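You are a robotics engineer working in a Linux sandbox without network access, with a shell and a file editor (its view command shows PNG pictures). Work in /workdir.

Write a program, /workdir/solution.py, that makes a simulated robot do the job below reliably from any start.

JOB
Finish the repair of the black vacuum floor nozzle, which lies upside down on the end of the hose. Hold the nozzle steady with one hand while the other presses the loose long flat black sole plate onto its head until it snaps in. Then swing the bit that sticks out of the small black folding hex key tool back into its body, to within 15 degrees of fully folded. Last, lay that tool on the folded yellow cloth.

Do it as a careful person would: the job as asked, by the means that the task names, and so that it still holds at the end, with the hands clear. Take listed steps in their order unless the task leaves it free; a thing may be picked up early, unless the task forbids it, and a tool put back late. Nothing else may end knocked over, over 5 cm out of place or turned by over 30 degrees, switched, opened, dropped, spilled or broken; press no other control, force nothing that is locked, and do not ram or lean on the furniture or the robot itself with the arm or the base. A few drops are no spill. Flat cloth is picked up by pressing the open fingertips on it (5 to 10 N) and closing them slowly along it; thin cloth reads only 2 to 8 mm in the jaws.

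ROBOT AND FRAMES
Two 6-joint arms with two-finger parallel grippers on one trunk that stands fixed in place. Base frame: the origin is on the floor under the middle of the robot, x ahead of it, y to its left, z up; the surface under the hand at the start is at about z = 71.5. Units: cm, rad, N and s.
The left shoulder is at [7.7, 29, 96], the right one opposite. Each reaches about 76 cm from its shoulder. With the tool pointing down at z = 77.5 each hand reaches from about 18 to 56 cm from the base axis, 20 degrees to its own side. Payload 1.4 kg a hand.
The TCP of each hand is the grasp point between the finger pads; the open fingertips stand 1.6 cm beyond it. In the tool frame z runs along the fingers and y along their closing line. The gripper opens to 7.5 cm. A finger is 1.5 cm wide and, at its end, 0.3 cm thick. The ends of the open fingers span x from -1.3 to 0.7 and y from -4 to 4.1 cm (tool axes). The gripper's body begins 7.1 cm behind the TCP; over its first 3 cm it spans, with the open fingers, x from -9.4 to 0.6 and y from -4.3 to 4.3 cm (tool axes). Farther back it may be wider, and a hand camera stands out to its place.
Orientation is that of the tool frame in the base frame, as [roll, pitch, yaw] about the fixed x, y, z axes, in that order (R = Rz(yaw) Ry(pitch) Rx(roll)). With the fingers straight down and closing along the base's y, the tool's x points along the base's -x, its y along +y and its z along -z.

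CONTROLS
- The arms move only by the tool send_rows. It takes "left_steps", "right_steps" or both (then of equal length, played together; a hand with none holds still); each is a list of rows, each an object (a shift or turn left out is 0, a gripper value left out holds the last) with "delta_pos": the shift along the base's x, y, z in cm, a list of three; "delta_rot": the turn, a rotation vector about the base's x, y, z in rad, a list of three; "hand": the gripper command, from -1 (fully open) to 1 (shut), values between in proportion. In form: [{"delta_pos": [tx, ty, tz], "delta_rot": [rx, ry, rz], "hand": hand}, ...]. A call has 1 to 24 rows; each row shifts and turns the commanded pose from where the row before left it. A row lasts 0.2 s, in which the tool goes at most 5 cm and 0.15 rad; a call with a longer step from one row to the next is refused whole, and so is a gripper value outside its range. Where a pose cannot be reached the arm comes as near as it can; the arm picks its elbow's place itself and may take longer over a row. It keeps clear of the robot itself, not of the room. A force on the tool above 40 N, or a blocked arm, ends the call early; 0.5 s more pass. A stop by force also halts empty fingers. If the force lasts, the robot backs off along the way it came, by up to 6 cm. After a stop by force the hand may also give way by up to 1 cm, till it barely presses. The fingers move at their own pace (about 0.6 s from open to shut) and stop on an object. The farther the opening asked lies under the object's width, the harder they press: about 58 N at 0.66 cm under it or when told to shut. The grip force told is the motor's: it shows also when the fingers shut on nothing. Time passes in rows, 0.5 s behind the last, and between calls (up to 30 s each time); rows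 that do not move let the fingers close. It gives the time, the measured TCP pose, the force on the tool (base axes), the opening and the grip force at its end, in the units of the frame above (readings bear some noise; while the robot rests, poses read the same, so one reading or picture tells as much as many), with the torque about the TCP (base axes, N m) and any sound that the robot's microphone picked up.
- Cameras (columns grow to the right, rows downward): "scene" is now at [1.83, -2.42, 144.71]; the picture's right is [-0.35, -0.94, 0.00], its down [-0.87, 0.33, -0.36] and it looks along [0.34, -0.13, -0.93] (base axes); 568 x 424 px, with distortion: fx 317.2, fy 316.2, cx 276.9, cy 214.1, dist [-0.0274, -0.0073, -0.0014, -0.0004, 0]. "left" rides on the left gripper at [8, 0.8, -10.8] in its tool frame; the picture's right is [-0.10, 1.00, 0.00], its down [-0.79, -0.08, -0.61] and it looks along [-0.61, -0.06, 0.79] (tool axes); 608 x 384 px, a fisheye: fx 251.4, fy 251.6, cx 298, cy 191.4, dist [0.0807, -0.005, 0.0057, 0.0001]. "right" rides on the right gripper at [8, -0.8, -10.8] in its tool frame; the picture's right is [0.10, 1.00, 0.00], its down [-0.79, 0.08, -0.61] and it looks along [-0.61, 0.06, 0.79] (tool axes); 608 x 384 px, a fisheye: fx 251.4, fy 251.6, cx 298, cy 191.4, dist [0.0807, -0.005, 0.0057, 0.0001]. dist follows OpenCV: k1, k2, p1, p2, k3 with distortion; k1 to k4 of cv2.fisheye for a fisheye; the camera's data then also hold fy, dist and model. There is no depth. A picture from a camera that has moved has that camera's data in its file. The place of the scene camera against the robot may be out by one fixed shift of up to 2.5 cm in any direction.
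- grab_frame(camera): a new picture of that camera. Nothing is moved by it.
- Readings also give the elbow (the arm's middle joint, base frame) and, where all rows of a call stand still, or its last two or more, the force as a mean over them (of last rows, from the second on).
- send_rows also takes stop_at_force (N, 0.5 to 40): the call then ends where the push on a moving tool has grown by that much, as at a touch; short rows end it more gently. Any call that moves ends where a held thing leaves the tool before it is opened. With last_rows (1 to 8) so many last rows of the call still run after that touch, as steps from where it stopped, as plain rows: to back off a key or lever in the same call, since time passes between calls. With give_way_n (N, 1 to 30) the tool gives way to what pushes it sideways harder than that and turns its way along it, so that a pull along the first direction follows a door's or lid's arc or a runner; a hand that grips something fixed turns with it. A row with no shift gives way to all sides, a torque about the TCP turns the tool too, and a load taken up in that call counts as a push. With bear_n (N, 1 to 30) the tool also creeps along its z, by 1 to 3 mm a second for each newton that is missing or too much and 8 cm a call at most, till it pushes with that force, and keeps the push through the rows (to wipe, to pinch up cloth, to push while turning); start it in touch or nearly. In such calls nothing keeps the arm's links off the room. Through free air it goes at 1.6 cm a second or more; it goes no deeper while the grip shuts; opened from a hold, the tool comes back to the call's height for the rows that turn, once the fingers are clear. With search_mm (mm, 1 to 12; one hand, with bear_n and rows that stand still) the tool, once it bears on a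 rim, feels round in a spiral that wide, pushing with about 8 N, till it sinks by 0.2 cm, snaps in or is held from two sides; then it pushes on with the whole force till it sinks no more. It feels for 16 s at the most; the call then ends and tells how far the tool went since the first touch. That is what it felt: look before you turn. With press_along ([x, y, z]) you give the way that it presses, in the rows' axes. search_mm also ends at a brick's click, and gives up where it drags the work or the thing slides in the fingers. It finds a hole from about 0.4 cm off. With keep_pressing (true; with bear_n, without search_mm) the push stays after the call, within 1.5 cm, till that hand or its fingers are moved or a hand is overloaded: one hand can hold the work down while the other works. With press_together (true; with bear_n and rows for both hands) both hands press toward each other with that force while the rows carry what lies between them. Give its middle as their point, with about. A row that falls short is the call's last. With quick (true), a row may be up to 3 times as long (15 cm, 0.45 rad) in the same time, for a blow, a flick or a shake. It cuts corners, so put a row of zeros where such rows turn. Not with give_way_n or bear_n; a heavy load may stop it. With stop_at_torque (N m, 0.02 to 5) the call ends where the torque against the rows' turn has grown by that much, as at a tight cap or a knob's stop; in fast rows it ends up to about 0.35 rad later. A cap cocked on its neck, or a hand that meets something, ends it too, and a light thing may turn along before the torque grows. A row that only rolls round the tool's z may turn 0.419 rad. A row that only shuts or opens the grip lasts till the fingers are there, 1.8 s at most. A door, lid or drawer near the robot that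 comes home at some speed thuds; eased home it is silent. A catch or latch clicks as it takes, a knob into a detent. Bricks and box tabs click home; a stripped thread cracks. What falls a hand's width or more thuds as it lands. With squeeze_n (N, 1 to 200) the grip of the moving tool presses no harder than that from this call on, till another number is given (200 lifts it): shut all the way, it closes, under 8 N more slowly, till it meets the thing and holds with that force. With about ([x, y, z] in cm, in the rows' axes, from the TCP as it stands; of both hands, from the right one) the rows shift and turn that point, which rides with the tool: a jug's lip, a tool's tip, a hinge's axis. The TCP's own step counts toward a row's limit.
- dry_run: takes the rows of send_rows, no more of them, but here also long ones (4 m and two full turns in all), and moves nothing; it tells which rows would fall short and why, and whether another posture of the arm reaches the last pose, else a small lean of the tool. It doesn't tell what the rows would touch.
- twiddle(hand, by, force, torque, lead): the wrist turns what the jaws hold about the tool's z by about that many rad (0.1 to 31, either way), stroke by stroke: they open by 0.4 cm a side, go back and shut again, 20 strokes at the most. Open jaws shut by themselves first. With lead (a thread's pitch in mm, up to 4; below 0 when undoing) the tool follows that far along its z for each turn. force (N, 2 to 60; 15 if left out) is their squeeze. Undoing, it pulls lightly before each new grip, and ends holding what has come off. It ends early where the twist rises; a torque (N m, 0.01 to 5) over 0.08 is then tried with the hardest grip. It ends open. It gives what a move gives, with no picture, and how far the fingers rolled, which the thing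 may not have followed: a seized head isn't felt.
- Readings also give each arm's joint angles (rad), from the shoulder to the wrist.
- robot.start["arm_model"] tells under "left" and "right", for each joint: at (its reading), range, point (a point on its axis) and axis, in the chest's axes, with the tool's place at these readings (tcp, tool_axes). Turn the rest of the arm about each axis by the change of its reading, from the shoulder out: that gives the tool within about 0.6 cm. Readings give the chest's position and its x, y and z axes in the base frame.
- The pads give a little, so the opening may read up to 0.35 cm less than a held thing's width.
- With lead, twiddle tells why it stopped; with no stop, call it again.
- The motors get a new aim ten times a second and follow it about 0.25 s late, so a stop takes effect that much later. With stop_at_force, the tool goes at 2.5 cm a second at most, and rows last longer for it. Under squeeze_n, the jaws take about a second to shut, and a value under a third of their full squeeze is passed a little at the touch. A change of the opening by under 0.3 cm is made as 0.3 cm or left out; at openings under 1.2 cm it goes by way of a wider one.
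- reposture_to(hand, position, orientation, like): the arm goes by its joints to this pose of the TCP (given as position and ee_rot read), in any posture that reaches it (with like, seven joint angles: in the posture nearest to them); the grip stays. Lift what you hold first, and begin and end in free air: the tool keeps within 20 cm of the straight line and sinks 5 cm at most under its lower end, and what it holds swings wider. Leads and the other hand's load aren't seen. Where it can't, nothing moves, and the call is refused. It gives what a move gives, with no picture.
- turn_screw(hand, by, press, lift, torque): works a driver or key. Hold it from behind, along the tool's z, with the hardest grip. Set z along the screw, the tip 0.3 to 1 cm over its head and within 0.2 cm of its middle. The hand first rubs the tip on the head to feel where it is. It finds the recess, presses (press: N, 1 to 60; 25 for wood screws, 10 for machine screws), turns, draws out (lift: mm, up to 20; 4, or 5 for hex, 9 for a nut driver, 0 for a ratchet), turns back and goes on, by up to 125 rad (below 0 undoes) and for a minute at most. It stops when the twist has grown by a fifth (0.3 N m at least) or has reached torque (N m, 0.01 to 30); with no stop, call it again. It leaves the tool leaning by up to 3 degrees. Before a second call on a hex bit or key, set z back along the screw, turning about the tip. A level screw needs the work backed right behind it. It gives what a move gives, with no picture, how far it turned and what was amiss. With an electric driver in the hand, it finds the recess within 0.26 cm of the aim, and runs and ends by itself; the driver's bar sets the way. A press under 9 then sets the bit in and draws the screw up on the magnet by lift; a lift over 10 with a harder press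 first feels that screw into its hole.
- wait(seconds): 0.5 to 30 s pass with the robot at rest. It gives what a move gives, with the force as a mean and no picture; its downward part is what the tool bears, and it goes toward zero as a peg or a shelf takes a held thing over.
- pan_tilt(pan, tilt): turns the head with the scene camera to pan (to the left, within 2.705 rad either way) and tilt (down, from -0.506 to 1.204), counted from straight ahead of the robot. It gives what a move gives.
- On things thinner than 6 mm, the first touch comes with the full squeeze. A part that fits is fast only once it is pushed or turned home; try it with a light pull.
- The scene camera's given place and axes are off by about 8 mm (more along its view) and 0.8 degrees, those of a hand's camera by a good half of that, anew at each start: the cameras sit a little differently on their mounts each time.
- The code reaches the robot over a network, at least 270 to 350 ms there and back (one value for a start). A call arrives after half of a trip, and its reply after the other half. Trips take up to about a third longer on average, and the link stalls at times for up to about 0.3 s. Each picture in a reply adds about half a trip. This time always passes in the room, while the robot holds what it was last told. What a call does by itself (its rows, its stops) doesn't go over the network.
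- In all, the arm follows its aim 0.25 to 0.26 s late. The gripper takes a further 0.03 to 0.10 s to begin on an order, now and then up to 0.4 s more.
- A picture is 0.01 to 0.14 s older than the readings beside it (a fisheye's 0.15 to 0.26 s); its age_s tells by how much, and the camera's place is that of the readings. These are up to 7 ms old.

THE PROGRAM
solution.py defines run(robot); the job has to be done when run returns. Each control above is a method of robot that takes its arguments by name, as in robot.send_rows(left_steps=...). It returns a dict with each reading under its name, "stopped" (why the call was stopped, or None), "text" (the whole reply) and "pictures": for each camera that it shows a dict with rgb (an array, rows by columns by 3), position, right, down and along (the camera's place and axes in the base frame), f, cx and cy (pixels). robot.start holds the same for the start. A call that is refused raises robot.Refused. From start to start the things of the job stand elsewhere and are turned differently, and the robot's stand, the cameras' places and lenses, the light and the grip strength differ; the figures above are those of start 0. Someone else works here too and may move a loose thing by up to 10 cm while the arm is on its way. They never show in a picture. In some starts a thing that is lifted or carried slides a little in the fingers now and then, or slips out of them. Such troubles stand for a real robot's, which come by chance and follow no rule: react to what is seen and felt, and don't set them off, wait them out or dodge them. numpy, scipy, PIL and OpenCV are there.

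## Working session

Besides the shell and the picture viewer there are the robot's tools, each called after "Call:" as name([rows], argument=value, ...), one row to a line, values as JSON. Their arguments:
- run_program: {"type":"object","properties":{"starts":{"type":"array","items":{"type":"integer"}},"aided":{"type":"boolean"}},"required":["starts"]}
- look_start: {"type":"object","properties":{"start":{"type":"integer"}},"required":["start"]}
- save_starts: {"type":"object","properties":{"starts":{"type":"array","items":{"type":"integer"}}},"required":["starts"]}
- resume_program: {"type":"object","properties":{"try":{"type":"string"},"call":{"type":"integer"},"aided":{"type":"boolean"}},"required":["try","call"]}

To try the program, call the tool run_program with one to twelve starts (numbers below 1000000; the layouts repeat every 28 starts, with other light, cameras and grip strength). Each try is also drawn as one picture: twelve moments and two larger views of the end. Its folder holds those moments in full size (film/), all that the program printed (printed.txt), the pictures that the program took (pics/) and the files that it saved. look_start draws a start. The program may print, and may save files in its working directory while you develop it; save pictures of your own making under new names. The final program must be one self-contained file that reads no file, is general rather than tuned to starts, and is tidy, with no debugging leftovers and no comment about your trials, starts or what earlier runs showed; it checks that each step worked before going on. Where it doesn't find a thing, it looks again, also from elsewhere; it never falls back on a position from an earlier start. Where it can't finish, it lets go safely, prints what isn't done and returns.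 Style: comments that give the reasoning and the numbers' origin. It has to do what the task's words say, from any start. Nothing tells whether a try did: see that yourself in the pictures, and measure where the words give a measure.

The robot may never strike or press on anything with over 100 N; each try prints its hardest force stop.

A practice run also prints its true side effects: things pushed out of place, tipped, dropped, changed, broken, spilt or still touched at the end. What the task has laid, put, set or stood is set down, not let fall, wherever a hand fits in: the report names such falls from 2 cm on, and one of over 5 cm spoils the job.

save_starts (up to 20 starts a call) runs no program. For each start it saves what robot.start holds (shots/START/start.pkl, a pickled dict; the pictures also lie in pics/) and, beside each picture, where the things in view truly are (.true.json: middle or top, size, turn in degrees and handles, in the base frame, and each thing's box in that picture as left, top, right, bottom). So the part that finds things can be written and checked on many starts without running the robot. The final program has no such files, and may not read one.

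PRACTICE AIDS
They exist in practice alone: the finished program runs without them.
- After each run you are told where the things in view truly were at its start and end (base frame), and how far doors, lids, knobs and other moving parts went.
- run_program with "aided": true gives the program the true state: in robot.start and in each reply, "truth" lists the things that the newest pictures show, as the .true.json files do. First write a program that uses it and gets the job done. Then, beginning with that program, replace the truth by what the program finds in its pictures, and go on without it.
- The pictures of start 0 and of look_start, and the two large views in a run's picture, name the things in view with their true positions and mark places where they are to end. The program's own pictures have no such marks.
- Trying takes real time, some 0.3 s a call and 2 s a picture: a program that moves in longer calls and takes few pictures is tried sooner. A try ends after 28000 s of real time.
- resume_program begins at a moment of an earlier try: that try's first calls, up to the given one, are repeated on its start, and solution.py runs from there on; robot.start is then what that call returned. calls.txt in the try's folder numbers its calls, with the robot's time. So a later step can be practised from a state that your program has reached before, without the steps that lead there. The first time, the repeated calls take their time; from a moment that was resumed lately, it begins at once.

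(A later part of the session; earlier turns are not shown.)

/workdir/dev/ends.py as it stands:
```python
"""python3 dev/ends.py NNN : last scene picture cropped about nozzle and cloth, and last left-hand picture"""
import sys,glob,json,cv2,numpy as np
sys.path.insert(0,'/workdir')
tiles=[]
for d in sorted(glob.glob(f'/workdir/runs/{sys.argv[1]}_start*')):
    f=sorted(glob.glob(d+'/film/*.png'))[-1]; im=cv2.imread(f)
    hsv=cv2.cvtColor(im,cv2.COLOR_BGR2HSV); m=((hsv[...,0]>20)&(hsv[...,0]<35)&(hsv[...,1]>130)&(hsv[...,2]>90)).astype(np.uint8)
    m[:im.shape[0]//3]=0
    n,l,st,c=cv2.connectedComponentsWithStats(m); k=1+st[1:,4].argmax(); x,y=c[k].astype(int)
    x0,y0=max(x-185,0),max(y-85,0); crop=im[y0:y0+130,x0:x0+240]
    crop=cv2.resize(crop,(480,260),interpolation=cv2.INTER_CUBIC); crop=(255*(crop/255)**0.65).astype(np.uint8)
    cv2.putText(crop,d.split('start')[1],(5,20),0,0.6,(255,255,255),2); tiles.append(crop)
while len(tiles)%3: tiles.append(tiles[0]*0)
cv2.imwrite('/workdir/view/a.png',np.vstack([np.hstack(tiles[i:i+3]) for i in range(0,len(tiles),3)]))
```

Call:
run_program(starts=[71076,71077,71078,71079,71080,71081,71082,71083,71084,71085])

```text
start 71076: the program ran to its end; ended at 380 s after 239 calls; force stops 0; side effects: none; picture: runs/086_start71076/film.png
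truly, at the start (base frame, cm): vacuum floor nozzle middle [48.8, -1.5, 73.5], turned 105.0 degrees; nozzle head middle [57.2, 2.9, 72.8], turned to 0.0 degrees (shut -14.0, open 14.0); fold-out cross-head bit middle [57.7, -28.6, 72.5], turned to 178.0 degrees (shut 0.0, open 180.0); folding hex key tool middle [59.4, -23.6, 72.6], turned 164.0 degrees; folded cleaning cloth middle [43.1, -27.6, 72.5], turned -135.0 degrees; vacuum hose handle middle [34.3, -13.0, 73.4], turned 105.0 degrees; near nozzle wheel middle [49.9, 3.4, 74.4], turned to 0.0 degrees (shut 0.0, open 360.0); plastic chip middle [18.7, -26.2, 71.6], turned -165.0 degrees; far nozzle wheel middle [54.9, -4.0, 74.4], turned to 0.0 degrees (shut 0.0, open 360.0); steel parts dish middle [47.7, -44.2, 72.3], turned -131.0 degrees; nozzle sole plate middle [66.5, 11.4, 72.0], turned -135.0 degrees
truly, at the end (base frame, cm): vacuum floor nozzle middle [48.5, -0.8, 73.5], turned 105.0 degrees; nozzle head middle [56.9, 3.7, 72.8], turned to -0.0 degrees (shut -14.0, open 14.0); folding hex key tool middle [41.8, -28.6, 74.6], turned -82.0 degrees; folded cleaning cloth middle [43.0, -27.7, 72.5], turned -135.0 degrees; six millimetre hex key middle [39.8, -29.5, 74.7], turned to 0.1 degrees (shut 0.0, open 180.0); five millimetre hex key middle [39.7, -28.6, 74.7], turned to 0.1 degrees (shut 0.0, open 180.0); four millimetre hex key middle [39.6, -27.9, 74.7], turned to 0.1 degrees (shut 0.0, open 180.0); steel parts dish middle [47.7, -44.2, 72.3], turned -131.0 degrees; vacuum hose handle middle [34.2, -12.5, 73.4], turned 106.0 degrees
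truly, parts that move: nozzle head turns from -14 (shut) to 14 (open) degrees: 0 at the start, -0.1 to 0 on the way, -0 at the end; fold-out cross-head bit turns from 0 (shut) to 180 (open) degrees: 178 at the start, 12.7 to 178.6 on the way, 12.8 at the end; near nozzle wheel turns from 0 (shut) to 360 (open) degrees: 0 at the start, 0 to 0 on the way, 0 at the end; far nozzle wheel turns from 0 (shut) to 360 (open) degrees: 0 at the start, 0 to 0 on the way, 0 at the end; six millimetre hex key turns from 0 (shut) to 180 (open) degrees: 0 at the start, 0 to 0.1 on the way, 0.1 at the end; five millimetre hex key turns from 0 (shut) to 180 (open) degrees: 0 at the start, 0 to 0.1 on the way, 0.1 at the end; fan speed knob turns from 0 (shut) to 100 (open) degrees: 0 at the start, 0 to 0 on the way, 0 at the end; four millimetre hex key turns from 0 (shut) to 180 (open) degrees: 0 at the start, 0 to 0.1 on the way, 0.1 at the end
Done: the sole plate is snapped in, and the folded tool lies on the cloth.

start 71077: the program ran to its end; ended at 376 s after 241 calls; force stops 0; side effects: none; picture: runs/086_start71077/film.png
truly, at the start (base frame, cm): vacuum floor nozzle middle [45.2, 2.1, 73.5], turned 105.0 degrees; nozzle head middle [53.7, 6.5, 72.8], turned to 0.0 degrees (shut -14.0, open 14.0); fold-out cross-head bit middle [48.4, -14.9, 72.5], turned to 178.0 degrees (shut 0.0, open 180.0); folding hex key tool middle [53.0, -12.4, 72.6], turned 120.0 degrees; folded cleaning cloth middle [39.6, -24.0, 72.5], turned -135.0 degrees; vacuum hose handle middle [30.8, -9.4, 73.4], turned 105.0 degrees; far nozzle wheel middle [51.4, -0.5, 74.4], turned to 0.0 degrees (shut 0.0, open 360.0); near nozzle wheel middle [46.4, 6.9, 74.4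], turned to 0.0 degrees (shut 0.0, open 360.0); steel parts dish middle [44.2, -40.7, 72.3], turned -131.0 degrees
truly, at the end (base frame, cm): vacuum floor nozzle middle [45.5, 2.2, 73.5], turned 101.0 degrees; nozzle head middle [54.2, 6.1, 72.8], turned to -0.0 degrees (shut -14.0, open 14.0); folding hex key tool middle [40.6, -23.7, 74.6], turned -75.0 degrees; folded cleaning cloth middle [39.5, -24.2, 72.5], turned -136.0 degrees; six millimetre hex key middle [38.7, -24.8, 74.7], turned to 0.2 degrees (shut 0.0, open 180.0); steel parts dish middle [44.2, -40.7, 72.3], turned -131.0 degrees; five millimetre hex key middle [38.5, -24.0, 74.7], turned to 0.2 degrees (shut 0.0, open 180.0); four millimetre hex key middle [38.3, -23.3, 74.7], turned to 0.2 degrees (shut 0.0, open 180.0); vacuum hose handle middle [30.7, -8.9, 73.4], turned 104.0 degrees
truly, parts that move: nozzle head turns from -14 (shut) to 14 (open) degrees: 0 at the start, 0 to 0 on the way, -0 at the end; fold-out cross-head bit turns from 0 (shut) to 180 (open) degrees: 178 at the start, 12.8 to 180 on the way, 12.9 at the end; far nozzle wheel turns from 0 (shut) to 360 (open) degrees: 0 at the start, 0 to 0 on the way, 0 at the end; near nozzle wheel turns from 0 (shut) to 360 (open) degrees: 0 at the start, 0 to 0 on the way, 0 at the end; fan speed knob turns from 0 (shut) to 100 (open) degrees: 0 at the start, 0 to 0 on the way, 0 at the end; six millimetre hex key turns from 0 (shut) to 180 (open) degrees: 0 at the start, 0 to 0.2 on the way, 0.2 at the end; three millimetre hex key turns from 0 (shut) to 180 (open) degrees: 0 at the start, 0 to 0.2 on the way, 0.2 at the end; five millimetre hex key turns from 0 (shut) to 180 (open) degrees: 0 at the start, 0 to 0.2 on the way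, 0.2 at the end
Done: the sole plate is snapped in, and the folded tool lies on the cloth.

start 71078: the program ran to its end; ended at 426 s after 263 calls; force stops 0; side effects: none; picture: runs/086_start71078/film.png
truly, at the start (base frame, cm): vacuum floor nozzle middle [45.2, 2.1, 73.5], turned 105.0 degrees; nozzle head middle [53.7, 6.5, 72.8], turned to 0.0 degrees (shut -14.0, open 14.0); folding hex key tool middle [59.4, -14.7, 72.6], turned -130.0 degrees; folded cleaning cloth middle [39.6, -24.0, 72.5], turned -135.0 degrees; near nozzle wheel middle [46.4, 6.9, 74.4], turned to 0.0 degrees (shut 0.0, open 360.0); vacuum hose handle middle [30.8, -9.4, 73.4], turned 105.0 degrees; far nozzle wheel middle [51.4, -0.5, 74.4], turned to 0.0 degrees (shut 0.0, open 360.0); plastic chip middle [15.2, -22.7, 71.6], turned -165.0 degrees; steel parts dish middle [44.2, -40.7, 72.3], turned -131.0 degrees; nozzle sole plate middle [63.0, 14.9, 72.0], turned -135.0 degrees
truly, at the end (base frame, cm): vacuum floor nozzle middle [45.1, 2.4, 73.5], turned 105.0 degrees; nozzle head middle [53.6, 6.9, 72.8], turned to -0.0 degrees (shut -14.0, open 14.0); fold-out cross-head bit middle [37.8, -24.0, 74.3], turned to 12.3 degrees (shut 0.0, open 180.0); folding hex key tool middle [39.2, -23.9, 74.6], turned 101.0 degrees; folded cleaning cloth middle [39.5, -24.0, 72.5], turned -135.0 degrees; two millimetre hex key middle [37.3, -25.2, 74.7], turned to 2.1 degrees (shut 0.0, open 180.0); steel parts dish middle [44.2, -40.7, 72.3], turned -131.0 degrees; three millimetre hex key middle [36.9, -23.4, 74.7], turned to 2.4 degrees (shut 0.0, open 180.0); five millimetre hex key middle [41.3, -23.8, 74.6], turned to 1.7 degrees (shut 0.0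, open 180.0); six millimetre hex key middle [41.1, -22.9, 74.6], turned to 2.7 degrees (shut 0.0, open 180.0); vacuum hose handle middle [30.8, -9.2, 73.4], turned 106.0 degrees; near nozzle wheel middle [46.3, 7.3, 74.4], turned to 0.0 degrees (shut 0.0, open 360.0)
truly, parts that move: nozzle head turns from -14 (shut) to 14 (open) degrees: 0 at the start, -0.1 to 0 on the way, -0 at the end; near nozzle wheel turns from 0 (shut) to 360 (open) degrees: 0 at the start, 0 to 0 on the way, 0 at the end; far nozzle wheel turns from 0 (shut) to 360 (open) degrees: 0 at the start, 0 to 0 on the way, 0 at the end; fold-out cross-head bit turns from 0 (shut) to 180 (open) degrees: 178 at the start, 12.2 to 180 on the way, 12.3 at the end; four millimetre hex key turns from 0 (shut) to 180 (open) degrees: 0 at the start, 0 to 2.6 on the way, 2.6 at the end; five millimetre hex key turns from 0 (shut) to 180 (open) degrees: 0 at the start, 0 to 1.7 on the way, 1.7 at the end; six millimetre hex key turns from 0 (shut) to 180 (open) degrees: 0 at the start, 0 to 2.7 on the way, 2.7 at the end; two millimetre hex key turns from 0 (shut) to 180 (open) degrees: 0 at the start, 0 to 2.1 on the way, 2.1 at the end
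folding the bit: stopped in row 5 (right hand): the held thing left the tool; the commanded pose is now the measured one
folding the bit: stopped in row 6 (right hand): the held thing left the tool; the commanded pose is now the measured one
Done: the sole plate is snapped in, and the folded tool lies on the cloth.

start 71079: the program ran to its end; ended at 318 s after 197 calls; force stops 0; side effects: none; picture: runs/086_start71079/film.png
truly, at the start (base frame, cm): vacuum floor nozzle middle [45.2, 2.1, 73.5], turned 105.0 degrees; nozzle head middle [53.7, 6.5, 72.8], turned to 0.0 degrees (shut -14.0, open 14.0); folding hex key tool middle [55.7, -18.4, 72.6], turned -35.0 degrees; folded cleaning cloth middle [39.6, -24.0, 72.5], turned -135.0 degrees; vacuum hose handle middle [30.8, -9.4, 73.4], turned 105.0 degrees; plastic chip middle [15.2, -22.7, 71.6], turned -165.0 degrees; near nozzle wheel middle [46.4, 6.9, 74.4], turned to 0.0 degrees (shut 0.0, open 360.0); steel parts dish middle [44.2, -40.7, 72.3], turned -131.0 degrees; six millimetre hex key middle [54.9, -20.5, 72.7], turned to 0.0 degrees (shut 0.0, open 180.0); far nozzle wheel middle [51.4, -0.5, 74.4], turned to 0.0 degrees (shut 0.0, open 360.0); nozzle sole plate middle [63.0, 14.9, 72.0], turned -135.0 degrees; black hand vacuum plug middle [71.1, -28.6, 73.4], turned 110.0 degrees
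truly, at the end (base frame, cm): vacuum floor nozzle middle [45.2, 2.2, 73.5], turned 105.0 degrees; nozzle head middle [53.6, 6.6, 72.8], turned to -0.0 degrees (shut -14.0, open 14.0); fold-out cross-head bit middle [37.2, -24.3, 74.3], turned to 11.8 degrees (shut 0.0, open 180.0); folding hex key tool middle [38.6, -24.2, 74.6], turned 100.0 degrees; folded cleaning cloth middle [39.6, -24.0, 72.5], turned -135.0 degrees; two millimetre hex key middle [36.7, -25.5, 74.7], turned to 0.1 degrees (shut 0.0, open 180.0); steel parts dish middle [44.2, -40.7, 72.3], turned -131.0 degrees; three millimetre hex key middle [36.4, -23.7, 74.7], turned to 0.1 degrees (shut 0.0, open 180.0); five millimetre hex key middle [40.7, -24.1, 74.7], turned to 0.1 degrees (shut 0.0, open 180.0); six millimetre hex key middle [40.6, -23.3, 74.7], turned to 0.1 degrees (shut 0.0, open 180.0); vacuum hose handle middle [30.8, -9.3, 73.4], turned 105.0 degrees
truly, parts that move: nozzle head turns from -14 (shut) to 14 (open) degrees: 0 at the start, 0 to 0.1 on the way, -0 at the end; near nozzle wheel turns from 0 (shut) to 360 (open) degrees: 0 at the start, 0 to 0 on the way, 0 at the end; six millimetre hex key turns from 0 (shut) to 180 (open) degrees: 0 at the start, 0 to 0.1 on the way, 0.1 at the end; far nozzle wheel turns from 0 (shut) to 360 (open) degrees: 0 at the start, 0 to 0 on the way, 0 at the end; fold-out cross-head bit turns from 0 (shut) to 180 (open) degrees: 178 at the start, 11.7 to 180 on the way, 11.8 at the end; fan speed knob turns from 0 (shut) to 100 (open) degrees: 0 at the start, 0 to 0 on the way, 0 at the end; two millimetre hex key turns from 0 (shut) to 180 (open) degrees: 0 at the start, 0 to 0.1 on the way, 0.1 at the end; three millimetre hex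 key turns from 0 (shut) to 180 (open) degrees: 0 at the start, 0 to 0.1 on the way, 0.1 at the end
Done: the sole plate is snapped in, and the folded tool lies on the cloth.

start 71080: the program ran to its end; ended at 509 s after 301 calls; force stops 0; side effects: none; picture: runs/086_start71080/film.png
truly, at the start (base frame, cm): vacuum floor nozzle middle [41.7, -1.5, 73.5], turned 105.0 degrees; nozzle head middle [50.2, 2.9, 72.8], turned to 0.0 degrees (shut -14.0, open 14.0); folding hex key tool middle [59.4, -16.9, 72.6], turned 97.0 degrees; folded cleaning cloth middle [36.1, -27.6, 72.5], turned -135.0 degrees; near nozzle wheel middle [42.9, 3.4, 74.4], turned to 0.0 degrees (shut 0.0, open 360.0); far nozzle wheel middle [47.9, -4.0, 74.4], turned to 0.0 degrees (shut 0.0, open 360.0); vacuum hose handle middle [27.3, -13.0, 73.4], turned 105.0 degrees; nozzle sole plate middle [59.5, 11.4, 72.0], turned -135.0 degrees; steel parts dish middle [40.7, -44.2, 72.3], turned -131.0 degrees; hand vacuum dust cup middle [71.6, 7.3, 76.8], turned -140.0 degrees; clear-handled screwdriver middle [72.8, 13.6, 72.0], turned -144.0 degrees
truly, at the end (base frame, cm): vacuum floor nozzle middle [41.4, -0.6, 73.5], turned 104.0 degrees; nozzle head middle [49.9, 3.7, 72.8], turned to -0.0 degrees (shut -14.0, open 14.0); fold-out cross-head bit middle [37.0, -27.6, 74.3], turned to 12.8 degrees (shut 0.0, open 180.0); folding hex key tool middle [35.6, -27.6, 74.6], turned -84.0 degrees; folded cleaning cloth middle [36.1, -27.4, 72.5], turned -135.0 degrees; six millimetre hex key middle [33.5, -28.4, 74.7], turned to 0.2 degrees (shut 0.0, open 180.0); five millimetre hex key middle [33.4, -27.5, 74.7], turned to 0.2 degrees (shut 0.0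, open 180.0); four millimetre hex key middle [33.4, -26.9, 74.7], turned to 0.2 degrees (shut 0.0, open 180.0); steel parts dish middle [40.7, -44.2, 72.3], turned -131.0 degrees; vacuum hose handle middle [27.1, -12.3, 73.4], turned 106.0 degrees; plastic chip middle [25.9, -4.8, 71.6], turned -165.0 degrees
truly, parts that move: nozzle head turns from -14 (shut) to 14 (open) degrees: 0 at the start, 0 to 0 on the way, -0 at the end; near nozzle wheel turns from 0 (shut) to 360 (open) degrees: 0 at the start, 0 to 0 on the way, 0 at the end; far nozzle wheel turns from 0 (shut) to 360 (open) degrees: 0 at the start, 0 to 0 on the way, 0 at the end; fold-out cross-head bit turns from 0 (shut) to 180 (open) degrees: 178 at the start, 12.7 to 178.2 on the way, 12.8 at the end; two millimetre hex key turns from 0 (shut) to 180 (open) degrees: 0 at the start, 0 to 0.2 on the way, 0.2 at the end; three millimetre hex key turns from 0 (shut) to 180 (open) degrees: 0 at the start, 0 to 0.2 on the way, 0.2 at the end; six millimetre hex key turns from 0 (shut) to 180 (open) degrees: 0 at the start, 0 to 0.2 on the way, 0.2 at the end; five millimetre hex key turns from 0 (shut) to 180 (open) degrees: 0 at the start, 0 to 0.2 on the way, 0.2 at the end
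snapping the sole plate in: stopped in row 4 (left hand): the held thing left the tool; the commanded pose is now the measured one
laying the tool on the cloth: stopped in row 5 (right hand): the held thing left the tool; the commanded pose is now the measured one
Done: the sole plate is snapped in, and the folded tool lies on the cloth.

start 71081: the program ran to its end; ended at 597 s after 360 calls; force stops 0; side effects: none; picture: runs/086_start71081/film.png
truly, at the start (base frame, cm): vacuum floor nozzle middle [48.8, -1.5, 73.5], turned 105.0 degrees; nozzle head middle [57.2, 2.9, 72.8], turned to 0.0 degrees (shut -14.0, open 14.0); folding hex key tool middle [55.8, -21.0, 72.6], turned 67.0 degrees; folded cleaning cloth middle [43.1, -27.6, 72.5], turned -135.0 degrees; vacuum hose handle middle [34.3, -13.0, 73.4], turned 105.0 degrees; near nozzle wheel middle [49.9, 3.4, 74.4], turned to 0.0 degrees (shut 0.0, open 360.0); steel parts dish middle [47.7, -44.2, 72.3], turned -131.0 degrees; far nozzle wheel middle [54.9, -4.0, 74.4], turned to 0.0 degrees (shut 0.0, open 360.0)
truly, at the end (base frame, cm): vacuum floor nozzle middle [48.9, -1.2, 73.5], turned 105.0 degrees; nozzle head middle [57.4, 3.1, 72.8], turned to -0.0 degrees (shut -14.0, open 14.0); folding hex key tool middle [42.8, -27.9, 74.6], turned -86.0 degrees; folded cleaning cloth middle [43.1, -27.6, 72.5], turned -135.0 degrees; six millimetre hex key middle [40.7, -28.7, 74.7], turned to 0.2 degrees (shut 0.0, open 180.0); five millimetre hex key middle [40.7, -27.8, 74.7], turned to 0.2 degrees (shut 0.0, open 180.0); four millimetre hex key middle [40.6, -27.1, 74.7], turned to 0.2 degrees (shut 0.0, open 180.0); steel parts dish middle [47.7, -44.2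, 72.3], turned -131.0 degrees; vacuum hose handle middle [34.5, -12.7, 73.4], turned 105.0 degrees; plastic chip middle [33.0, -4.8, 71.6], turned -165.0 degrees
truly, parts that move: nozzle head turns from -14 (shut) to 14 (open) degrees: 0 at the start, -0.9 to 1.4 on the way, -0 at the end; near nozzle wheel turns from 0 (shut) to 360 (open) degrees: 0 at the start, 0 to 9.6 on the way, 9.5 at the end; far nozzle wheel turns from 0 (shut) to 360 (open) degrees: 0 at the start, 0 to 7.3 on the way, 7.3 at the end; fold-out cross-head bit turns from 0 (shut) to 180 (open) degrees: 178 at the start, 12.8 to 179.5 on the way, 12.9 at the end; two millimetre hex key turns from 0 (shut) to 180 (open) degrees: 0 at the start, 0 to 0.2 on the way, 0.2 at the end; three millimetre hex key turns from 0 (shut) to 180 (open) degrees: 0 at the start, 0 to 0.2 on the way, 0.2 at the end; four millimetre hex key turns from 0 (shut) to 180 (open) degrees: 0 at the start, 0 to 0.2 on the way, 0.2 at the end; five millimetre hex key turns from 0 (shut) to 180 (open) degrees: 0 at the start, 0 to 0.2 on the way, 0.2 at the end
folding the bit: the right hand does not see the hex key tool near [39. -5. 74.]
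Done: the sole plate is snapped in, and the folded tool lies on the cloth.

start 71082: the program ran to its end; ended at 573 s after 376 calls; force stops 0; side effects: none; picture: runs/086_start71082/film.png
truly, at the start (base frame, cm): vacuum floor nozzle middle [48.8, -1.5, 73.5], turned 105.0 degrees; nozzle head middle [57.2, 2.9, 72.8], turned to 0.0 degrees (shut -14.0, open 14.0); fold-out cross-head bit middle [54.4, -19.1, 72.5], turned to 178.0 degrees (shut 0.0, open 180.0); folding hex key tool middle [58.2, -15.5, 72.6], turned 136.0 degrees; folded cleaning cloth middle [43.1, -27.6, 72.5], turned -135.0 degrees; vacuum hose handle middle [34.3, -13.0, 73.4], turned 105.0 degrees; near nozzle wheel middle [49.9, 3.4, 74.4], turned to 0.0 degrees (shut 0.0, open 360.0); plastic chip middle [18.7, -26.2, 71.6], turned -165.0 degrees; far nozzle wheel middle [54.9, -4.0, 74.4], turned to 0.0 degrees (shut 0.0, open 360.0); steel parts dish middle [47.7, -44.2, 72.3], turned -131.0 degrees; nozzle sole plate middle [66.5, 11.4, 72.0], turned -135.0 degrees
truly, at the end (base frame, cm): vacuum floor nozzle middle [48.7, -1.2, 73.5], turned 105.0 degrees; nozzle head middle [57.2, 3.2, 72.8], turned to -0.0 degrees (shut -14.0, open 14.0); folding hex key tool middle [43.5, -27.4, 74.6], turned -84.0 degrees; folded cleaning cloth middle [43.1, -27.6, 72.5], turned -135.0 degrees; six millimetre hex key middle [41.5, -28.3, 74.6], turned to 3.0 degrees (shut 0.0, open 180.0); five millimetre hex key middle [41.4, -27.4, 74.6], turned to 1.4 degrees (shut 0.0, open 180.0); four millimetre hex key middle [41.3, -26.7, 74.6], turned to 1.2 degrees (shut 0.0, open 180.0); steel parts dish middle [47.7, -44.2, 72.3], turned -131.0 degrees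; vacuum hose handle middle [34.3, -12.8, 73.4], turned 105.0 degrees; plastic chip middle [33.0, -4.8, 71.6], turned -165.0 degrees
truly, parts that move: nozzle head turns from -14 (shut) to 14 (open) degrees: 0 at the start, 0 to 0.1 on the way, -0 at the end; fold-out cross-head bit turns from 0 (shut) to 180 (open) degrees: 178 at the start, 12.5 to 178 on the way, 12.7 at the end; near nozzle wheel turns from 0 (shut) to 360 (open) degrees: 0 at the start, 0 to 0 on the way, 0 at the end; far nozzle wheel turns from 0 (shut) to 360 (open) degrees: 0 at the start, 0 to 0 on the way, 0 at the end; two millimetre hex key turns from 0 (shut) to 180 (open) degrees: 0 at the start, 0 to 1.3 on the way, 1.3 at the end; six millimetre hex key turns from 0 (shut) to 180 (open) degrees: 0 at the start, 0 to 3 on the way, 3 at the end; three millimetre hex key turns from 0 (shut) to 180 (open) degrees: 0 at the start, 0 to 1.6 on the way, 1.6 at the end; five millimetre hex key turns from 0 (shut) to 180 (open) degrees: 0 at the start, 0 to 1.4 on the way, 1.4 at the end
folding the bit: stopped in row 2 (right hand): the held thing left the tool; the commanded pose is now the measured one
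folding the bit: the right hand is held 1.1 cm off its goal
Done: the sole plate is snapped in, and the folded tool lies on the cloth.

start 71083: the program ran to its end; ended at 350 s after 226 calls; force stops 0; side effects: none; picture: runs/086_start71083/film.png
truly, at the start (base frame, cm): vacuum floor nozzle middle [45.2, 2.1, 73.5], turned 105.0 degrees; nozzle head middle [53.7, 6.5, 72.8], turned to 0.0 degrees (shut -14.0, open 14.0); fold-out cross-head bit middle [51.7, -20.8, 72.5], turned to 178.0 degrees (shut 0.0, open 180.0); folding hex key tool middle [51.8, -15.5, 72.6], turned -179.0 degrees; folded cleaning cloth middle [39.6, -24.0, 72.5], turned -135.0 degrees; vacuum hose handle middle [30.8, -9.4, 73.4], turned 105.0 degrees; steel parts dish middle [44.2, -40.7, 72.3], turned -131.0 degrees; six millimetre hex key middle [51.2, -13.4, 72.7], turned to 0.0 degrees (shut 0.0, open 180.0); five millimetre hex key middle [52.1, -13.4, 72.7], turned to 0.0 degrees (shut 0.0, open 180.0); far nozzle wheel middle [51.4, -0.5, 74.4], turned to 0.0 degrees (shut 0.0, open 360.0); near nozzle wheel middle [46.4, 6.9, 74.4], turned to 0.0 degrees (shut 0.0, open 360.0)
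truly, at the end (base frame, cm): vacuum floor nozzle middle [45.2, 2.3, 73.5], turned 105.0 degrees; nozzle head middle [53.6, 6.7, 72.8], turned to -0.0 degrees (shut -14.0, open 14.0); fold-out cross-head bit middle [37.3, -23.8, 74.3], turned to 12.8 degrees (shut 0.0, open 180.0); folding hex key tool middle [38.7, -23.7, 74.6], turned 103.0 degrees; folded cleaning cloth middle [39.5, -23.4, 72.5], turned -135.0 degrees; two millimetre hex key middle [36.8, -25.0, 74.7], turned to 0.1 degrees (shut 0.0, open 180.0); steel parts dish middle [44.2, -40.7, 72.3], turned -131.0 degrees; three millimetre hex key middle [36.4, -23.2, 74.7], turned to 0.1 degrees (shut 0.0, open 180.0); five millimetre hex key middle [40.8, -23.5, 74.7], turned to 0.2 degrees (shut 0.0, open 180.0); six millimetre hex key middle [40.6, -22.6, 74.7], turned to 0.2 degrees (shut 0.0, open 180.0); vacuum hose handle middle [30.8, -9.3, 73.4], turned 105.0 degrees; near nozzle wheel middle [46.3, 7.1, 74.4], turned to 0.0 degrees (shut 0.0, open 360.0)
truly, parts that move: nozzle head turns from -14 (shut) to 14 (open) degrees: 0 at the start, -0.1 to 0 on the way, -0 at the end; fold-out cross-head bit turns from 0 (shut) to 180 (open) degrees: 178 at the start, 12.7 to 180 on the way, 12.8 at the end; six millimetre hex key turns from 0 (shut) to 180 (open) degrees: 0 at the start, 0 to 0.2 on the way, 0.2 at the end; five millimetre hex key turns from 0 (shut) to 180 (open) degrees: 0 at the start, 0 to 0.2 on the way, 0.2 at the end; far nozzle wheel turns from 0 (shut) to 360 (open) degrees: 0 at the start, 0 to 0 on the way, 0 at the end; near nozzle wheel turns from 0 (shut) to 360 (open) degrees: 0 at the start, 0 to 0 on the way, 0 at the end; four millimetre hex key turns from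 0 (shut) to 180 (open) degrees: 0 at the start, 0 to 0.2 on the way, 0.2 at the end; three millimetre hex key turns from 0 (shut) to 180 (open) degrees: 0 at the start, 0 to 0.1 on the way, 0.1 at the end
Done: the sole plate is snapped in, and the folded tool lies on the cloth.

start 71084: the program ran to its end; ended at 341 s after 206 calls; force stops 0; side effects: none; picture: runs/086_start71084/film.png
truly, at the start (base frame, cm): vacuum floor nozzle middle [45.2, 2.1, 73.5], turned 105.0 degrees; nozzle head middle [53.7, 6.5, 72.8], turned to 0.0 degrees (shut -14.0, open 14.0); fold-out cross-head bit middle [62.1, -18.2, 72.5], turned to 178.0 degrees (shut 0.0, open 180.0); folding hex key tool middle [59.5, -13.7, 72.6], turned -148.0 degrees; folded cleaning cloth middle [39.6, -24.0, 72.5], turned -135.0 degrees; vacuum hose handle middle [30.8, -9.4, 73.4], turned 105.0 degrees; plastic chip middle [15.2, -22.7, 71.6], turned -165.0 degrees; steel parts dish middle [44.2, -40.7, 72.3], turned -131.0 degrees; far nozzle wheel middle [51.4, -0.5, 74.4], turned to 0.0 degrees (shut 0.0, open 360.0); six millimetre hex key middle [57.9, -12.2, 72.7], turned to 0.0 degrees (shut 0.0, open 180.0); near nozzle wheel middle [46.4, 6.9, 74.4], turned to 0.0 degrees (shut 0.0, open 360.0); black hand vacuum plug middle [71.1, -28.6, 73.4], turned 110.0 degrees
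truly, at the end (base frame, cm): vacuum floor nozzle middle [45.3, 2.2, 73.5], turned 105.0 degrees; nozzle head middle [53.7, 6.6, 72.8], turned to -0.0 degrees (shut -14.0, open 14.0); fold-out cross-head bit middle [37.3, -23.8, 74.3], turned to 12.8 degrees (shut 0.0, open 180.0); folding hex key tool middle [38.7, -23.8, 74.6], turned 101.0 degrees; folded cleaning cloth middle [39.5, -23.7, 72.5], turned -135.0 degrees; two millimetre hex key middle [36.8, -25.1, 74.7], turned to 0.1 degrees (shut 0.0, open 180.0); steel parts dish middle [44.2, -40.7, 72.3], turned -131.0 degrees; three millimetre hex key middle [36.4, -23.2, 74.7], turned to 0.1 degrees (shut 0.0, open 180.0); five millimetre hex key middle [40.8, -23.7, 74.7], turned to 0.1 degrees (shut 0.0, open 180.0); six millimetre hex key middle [40.6, -22.8, 74.7], turned to 0.1 degrees (shut 0.0, open 180.0); plastic chip middle [15.2, -22.7, 71.6], turned -165.0 degrees; vacuum hose handle middle [30.8, -9.3, 73.4], turned 105.0 degrees; near nozzle wheel middle [46.4, 7.0, 74.4], turned to 0.0 degrees (shut 0.0, open 360.0)
truly, parts that move: nozzle head turns from -14 (shut) to 14 (open) degrees: 0 at the start, -0.1 to 0 on the way, -0 at the end; fold-out cross-head bit turns from 0 (shut) to 180 (open) degrees: 178 at the start, 12.7 to 180 on the way, 12.8 at the end; far nozzle wheel turns from 0 (shut) to 360 (open) degrees: 0 at the start, 0 to 0 on the way, 0 at the end; six millimetre hex key turns from 0 (shut) to 180 (open) degrees: 0 at the start, 0 to 0.1 on the way, 0.1 at the end; near nozzle wheel turns from 0 (shut) to 360 (open) degrees: 0 at the start, 0 to 0 on the way, 0 at the end; five millimetre hex key turns from 0 (shut) to 180 (open) degrees: 0 at the start, 0 to 0.1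 on the way, 0.1 at the end; four millimetre hex key turns from 0 (shut) to 180 (open) degrees: 0 at the start, 0 to 0.1 on the way, 0.1 at the end; two millimetre hex key turns from 0 (shut) to 180 (open) degrees: 0 at the start, 0 to 0.1 on the way, 0.1 at the end
Done: the sole plate is snapped in, and the folded tool lies on the cloth.

start 71085: the program ran to its end; ended at 310 s after 187 calls; force stops 1, the hardest at 40 N; side effects: none; picture: runs/086_start71085/film.png
truly, at the start (base frame, cm): vacuum floor nozzle middle [45.2, -5.0, 73.5], turned 105.0 degrees; nozzle head middle [53.7, -0.6, 72.8], turned to 0.0 degrees (shut -14.0, open 14.0); fold-out cross-head bit middle [57.7, -25.9, 72.5], turned to 178.0 degrees (shut 0.0, open 180.0); folding hex key tool middle [52.7, -24.1, 72.6], turned -108.0 degrees; folded cleaning cloth middle [39.6, -31.1, 72.5], turned -135.0 degrees; vacuum hose handle middle [30.8, -16.5, 73.4], turned 105.0 degrees; six millimetre hex key middle [50.5, -24.1, 72.7], turned to 0.0 degrees (shut 0.0, open 180.0); five millimetre hex key middle [50.8, -23.2, 72.7], turned to 0.0 degrees (shut 0.0, open 180.0); plastic chip middle [15.2, -29.7, 71.6], turned -165.0 degrees; far nozzle wheel middle [51.4, -7.5, 74.4], turned to 0.0 degrees (shut 0.0, open 360.0); steel parts dish middle [44.2, -47.7, 72.3], turned -131.0 degrees; near nozzle wheel middle [46.4, -0.2, 74.4], turned to 0.0 degrees (shut 0.0, open 360.0); black hand vacuum plug middle [71.1, -35.7, 73.4], turned 110.0 degrees
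truly, at the end (base frame, cm): vacuum floor nozzle middle [45.1, -4.5, 73.5], turned 105.0 degrees; nozzle head middle [53.5, 0.0, 72.8], turned to -0.0 degrees (shut -14.0, open 14.0); fold-out cross-head bit middle [37.2, -30.8, 74.3], turned to 12.4 degrees (shut 0.0, open 180.0); folding hex key tool middle [38.6, -30.9, 74.6], turned 91.0 degrees; folded cleaning cloth middle [39.6, -30.9, 72.5], turned -135.0 degrees; three millimetre hex key middle [36.4, -30.0, 74.7], turned to 0.1 degrees (shut 0.0, open 180.0); six millimetre hex key middle [40.6, -30.3, 74.7], turned to 0.1 degrees (shut 0.0, open 180.0); steel parts dish middle [44.2, -47.7, 72.3], turned -131.0 degrees; vacuum hose handle middle [30.8, -16.2, 73.4], turned 106.0 degrees; plastic chip middle [29.4, -8.3, 71.6], turned -165.0 degrees
truly, parts that move: nozzle head turns from -14 (shut) to 14 (open) degrees: 0 at the start, 0 to 0 on the way, -0 at the end; fold-out cross-head bit turns from 0 (shut) to 180 (open) degrees: 178 at the start, 12.3 to 180 on the way, 12.4 at the end; six millimetre hex key turns from 0 (shut) to 180 (open) degrees: 0 at the start, 0 to 0.1 on the way, 0.1 at the end; five millimetre hex key turns from 0 (shut) to 180 (open) degrees: 0 at the start, 0 to 0.1 on the way, 0.1 at the end; far nozzle wheel turns from 0 (shut) to 360 (open) degrees: 0 at the start, 0 to 0 on the way, 0 at the end; near nozzle wheel turns from 0 (shut) to 360 (open) degrees: 0 at the start, 0 to 0 on the way, 0 at the end; four millimetre hex key turns from 0 (shut) to 180 (open) degrees: 0 at the start, 0 to 0.1 on the way, 0.1 at the end; fan speed knob turns from 0 (shut) to 100 (open) degrees: 0 at the start, 0 to 0 on the way, 0 at the end
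Done: the sole plate is snapped in, and the folded tool lies on the cloth.
```

```bash
cd /workdir && sed -i 's/max(x-185,0),max(y-85,0); crop=im\[y0:y0+130,x0:x0+240\]/max(x-195,0),max(y-90,0); crop=im[y0:y0+175,x0:x0+250]/; s/(480,260)/(500,350)/' dev/ends.py && python3 dev/ends.py 086
```

```text
(no output)
```

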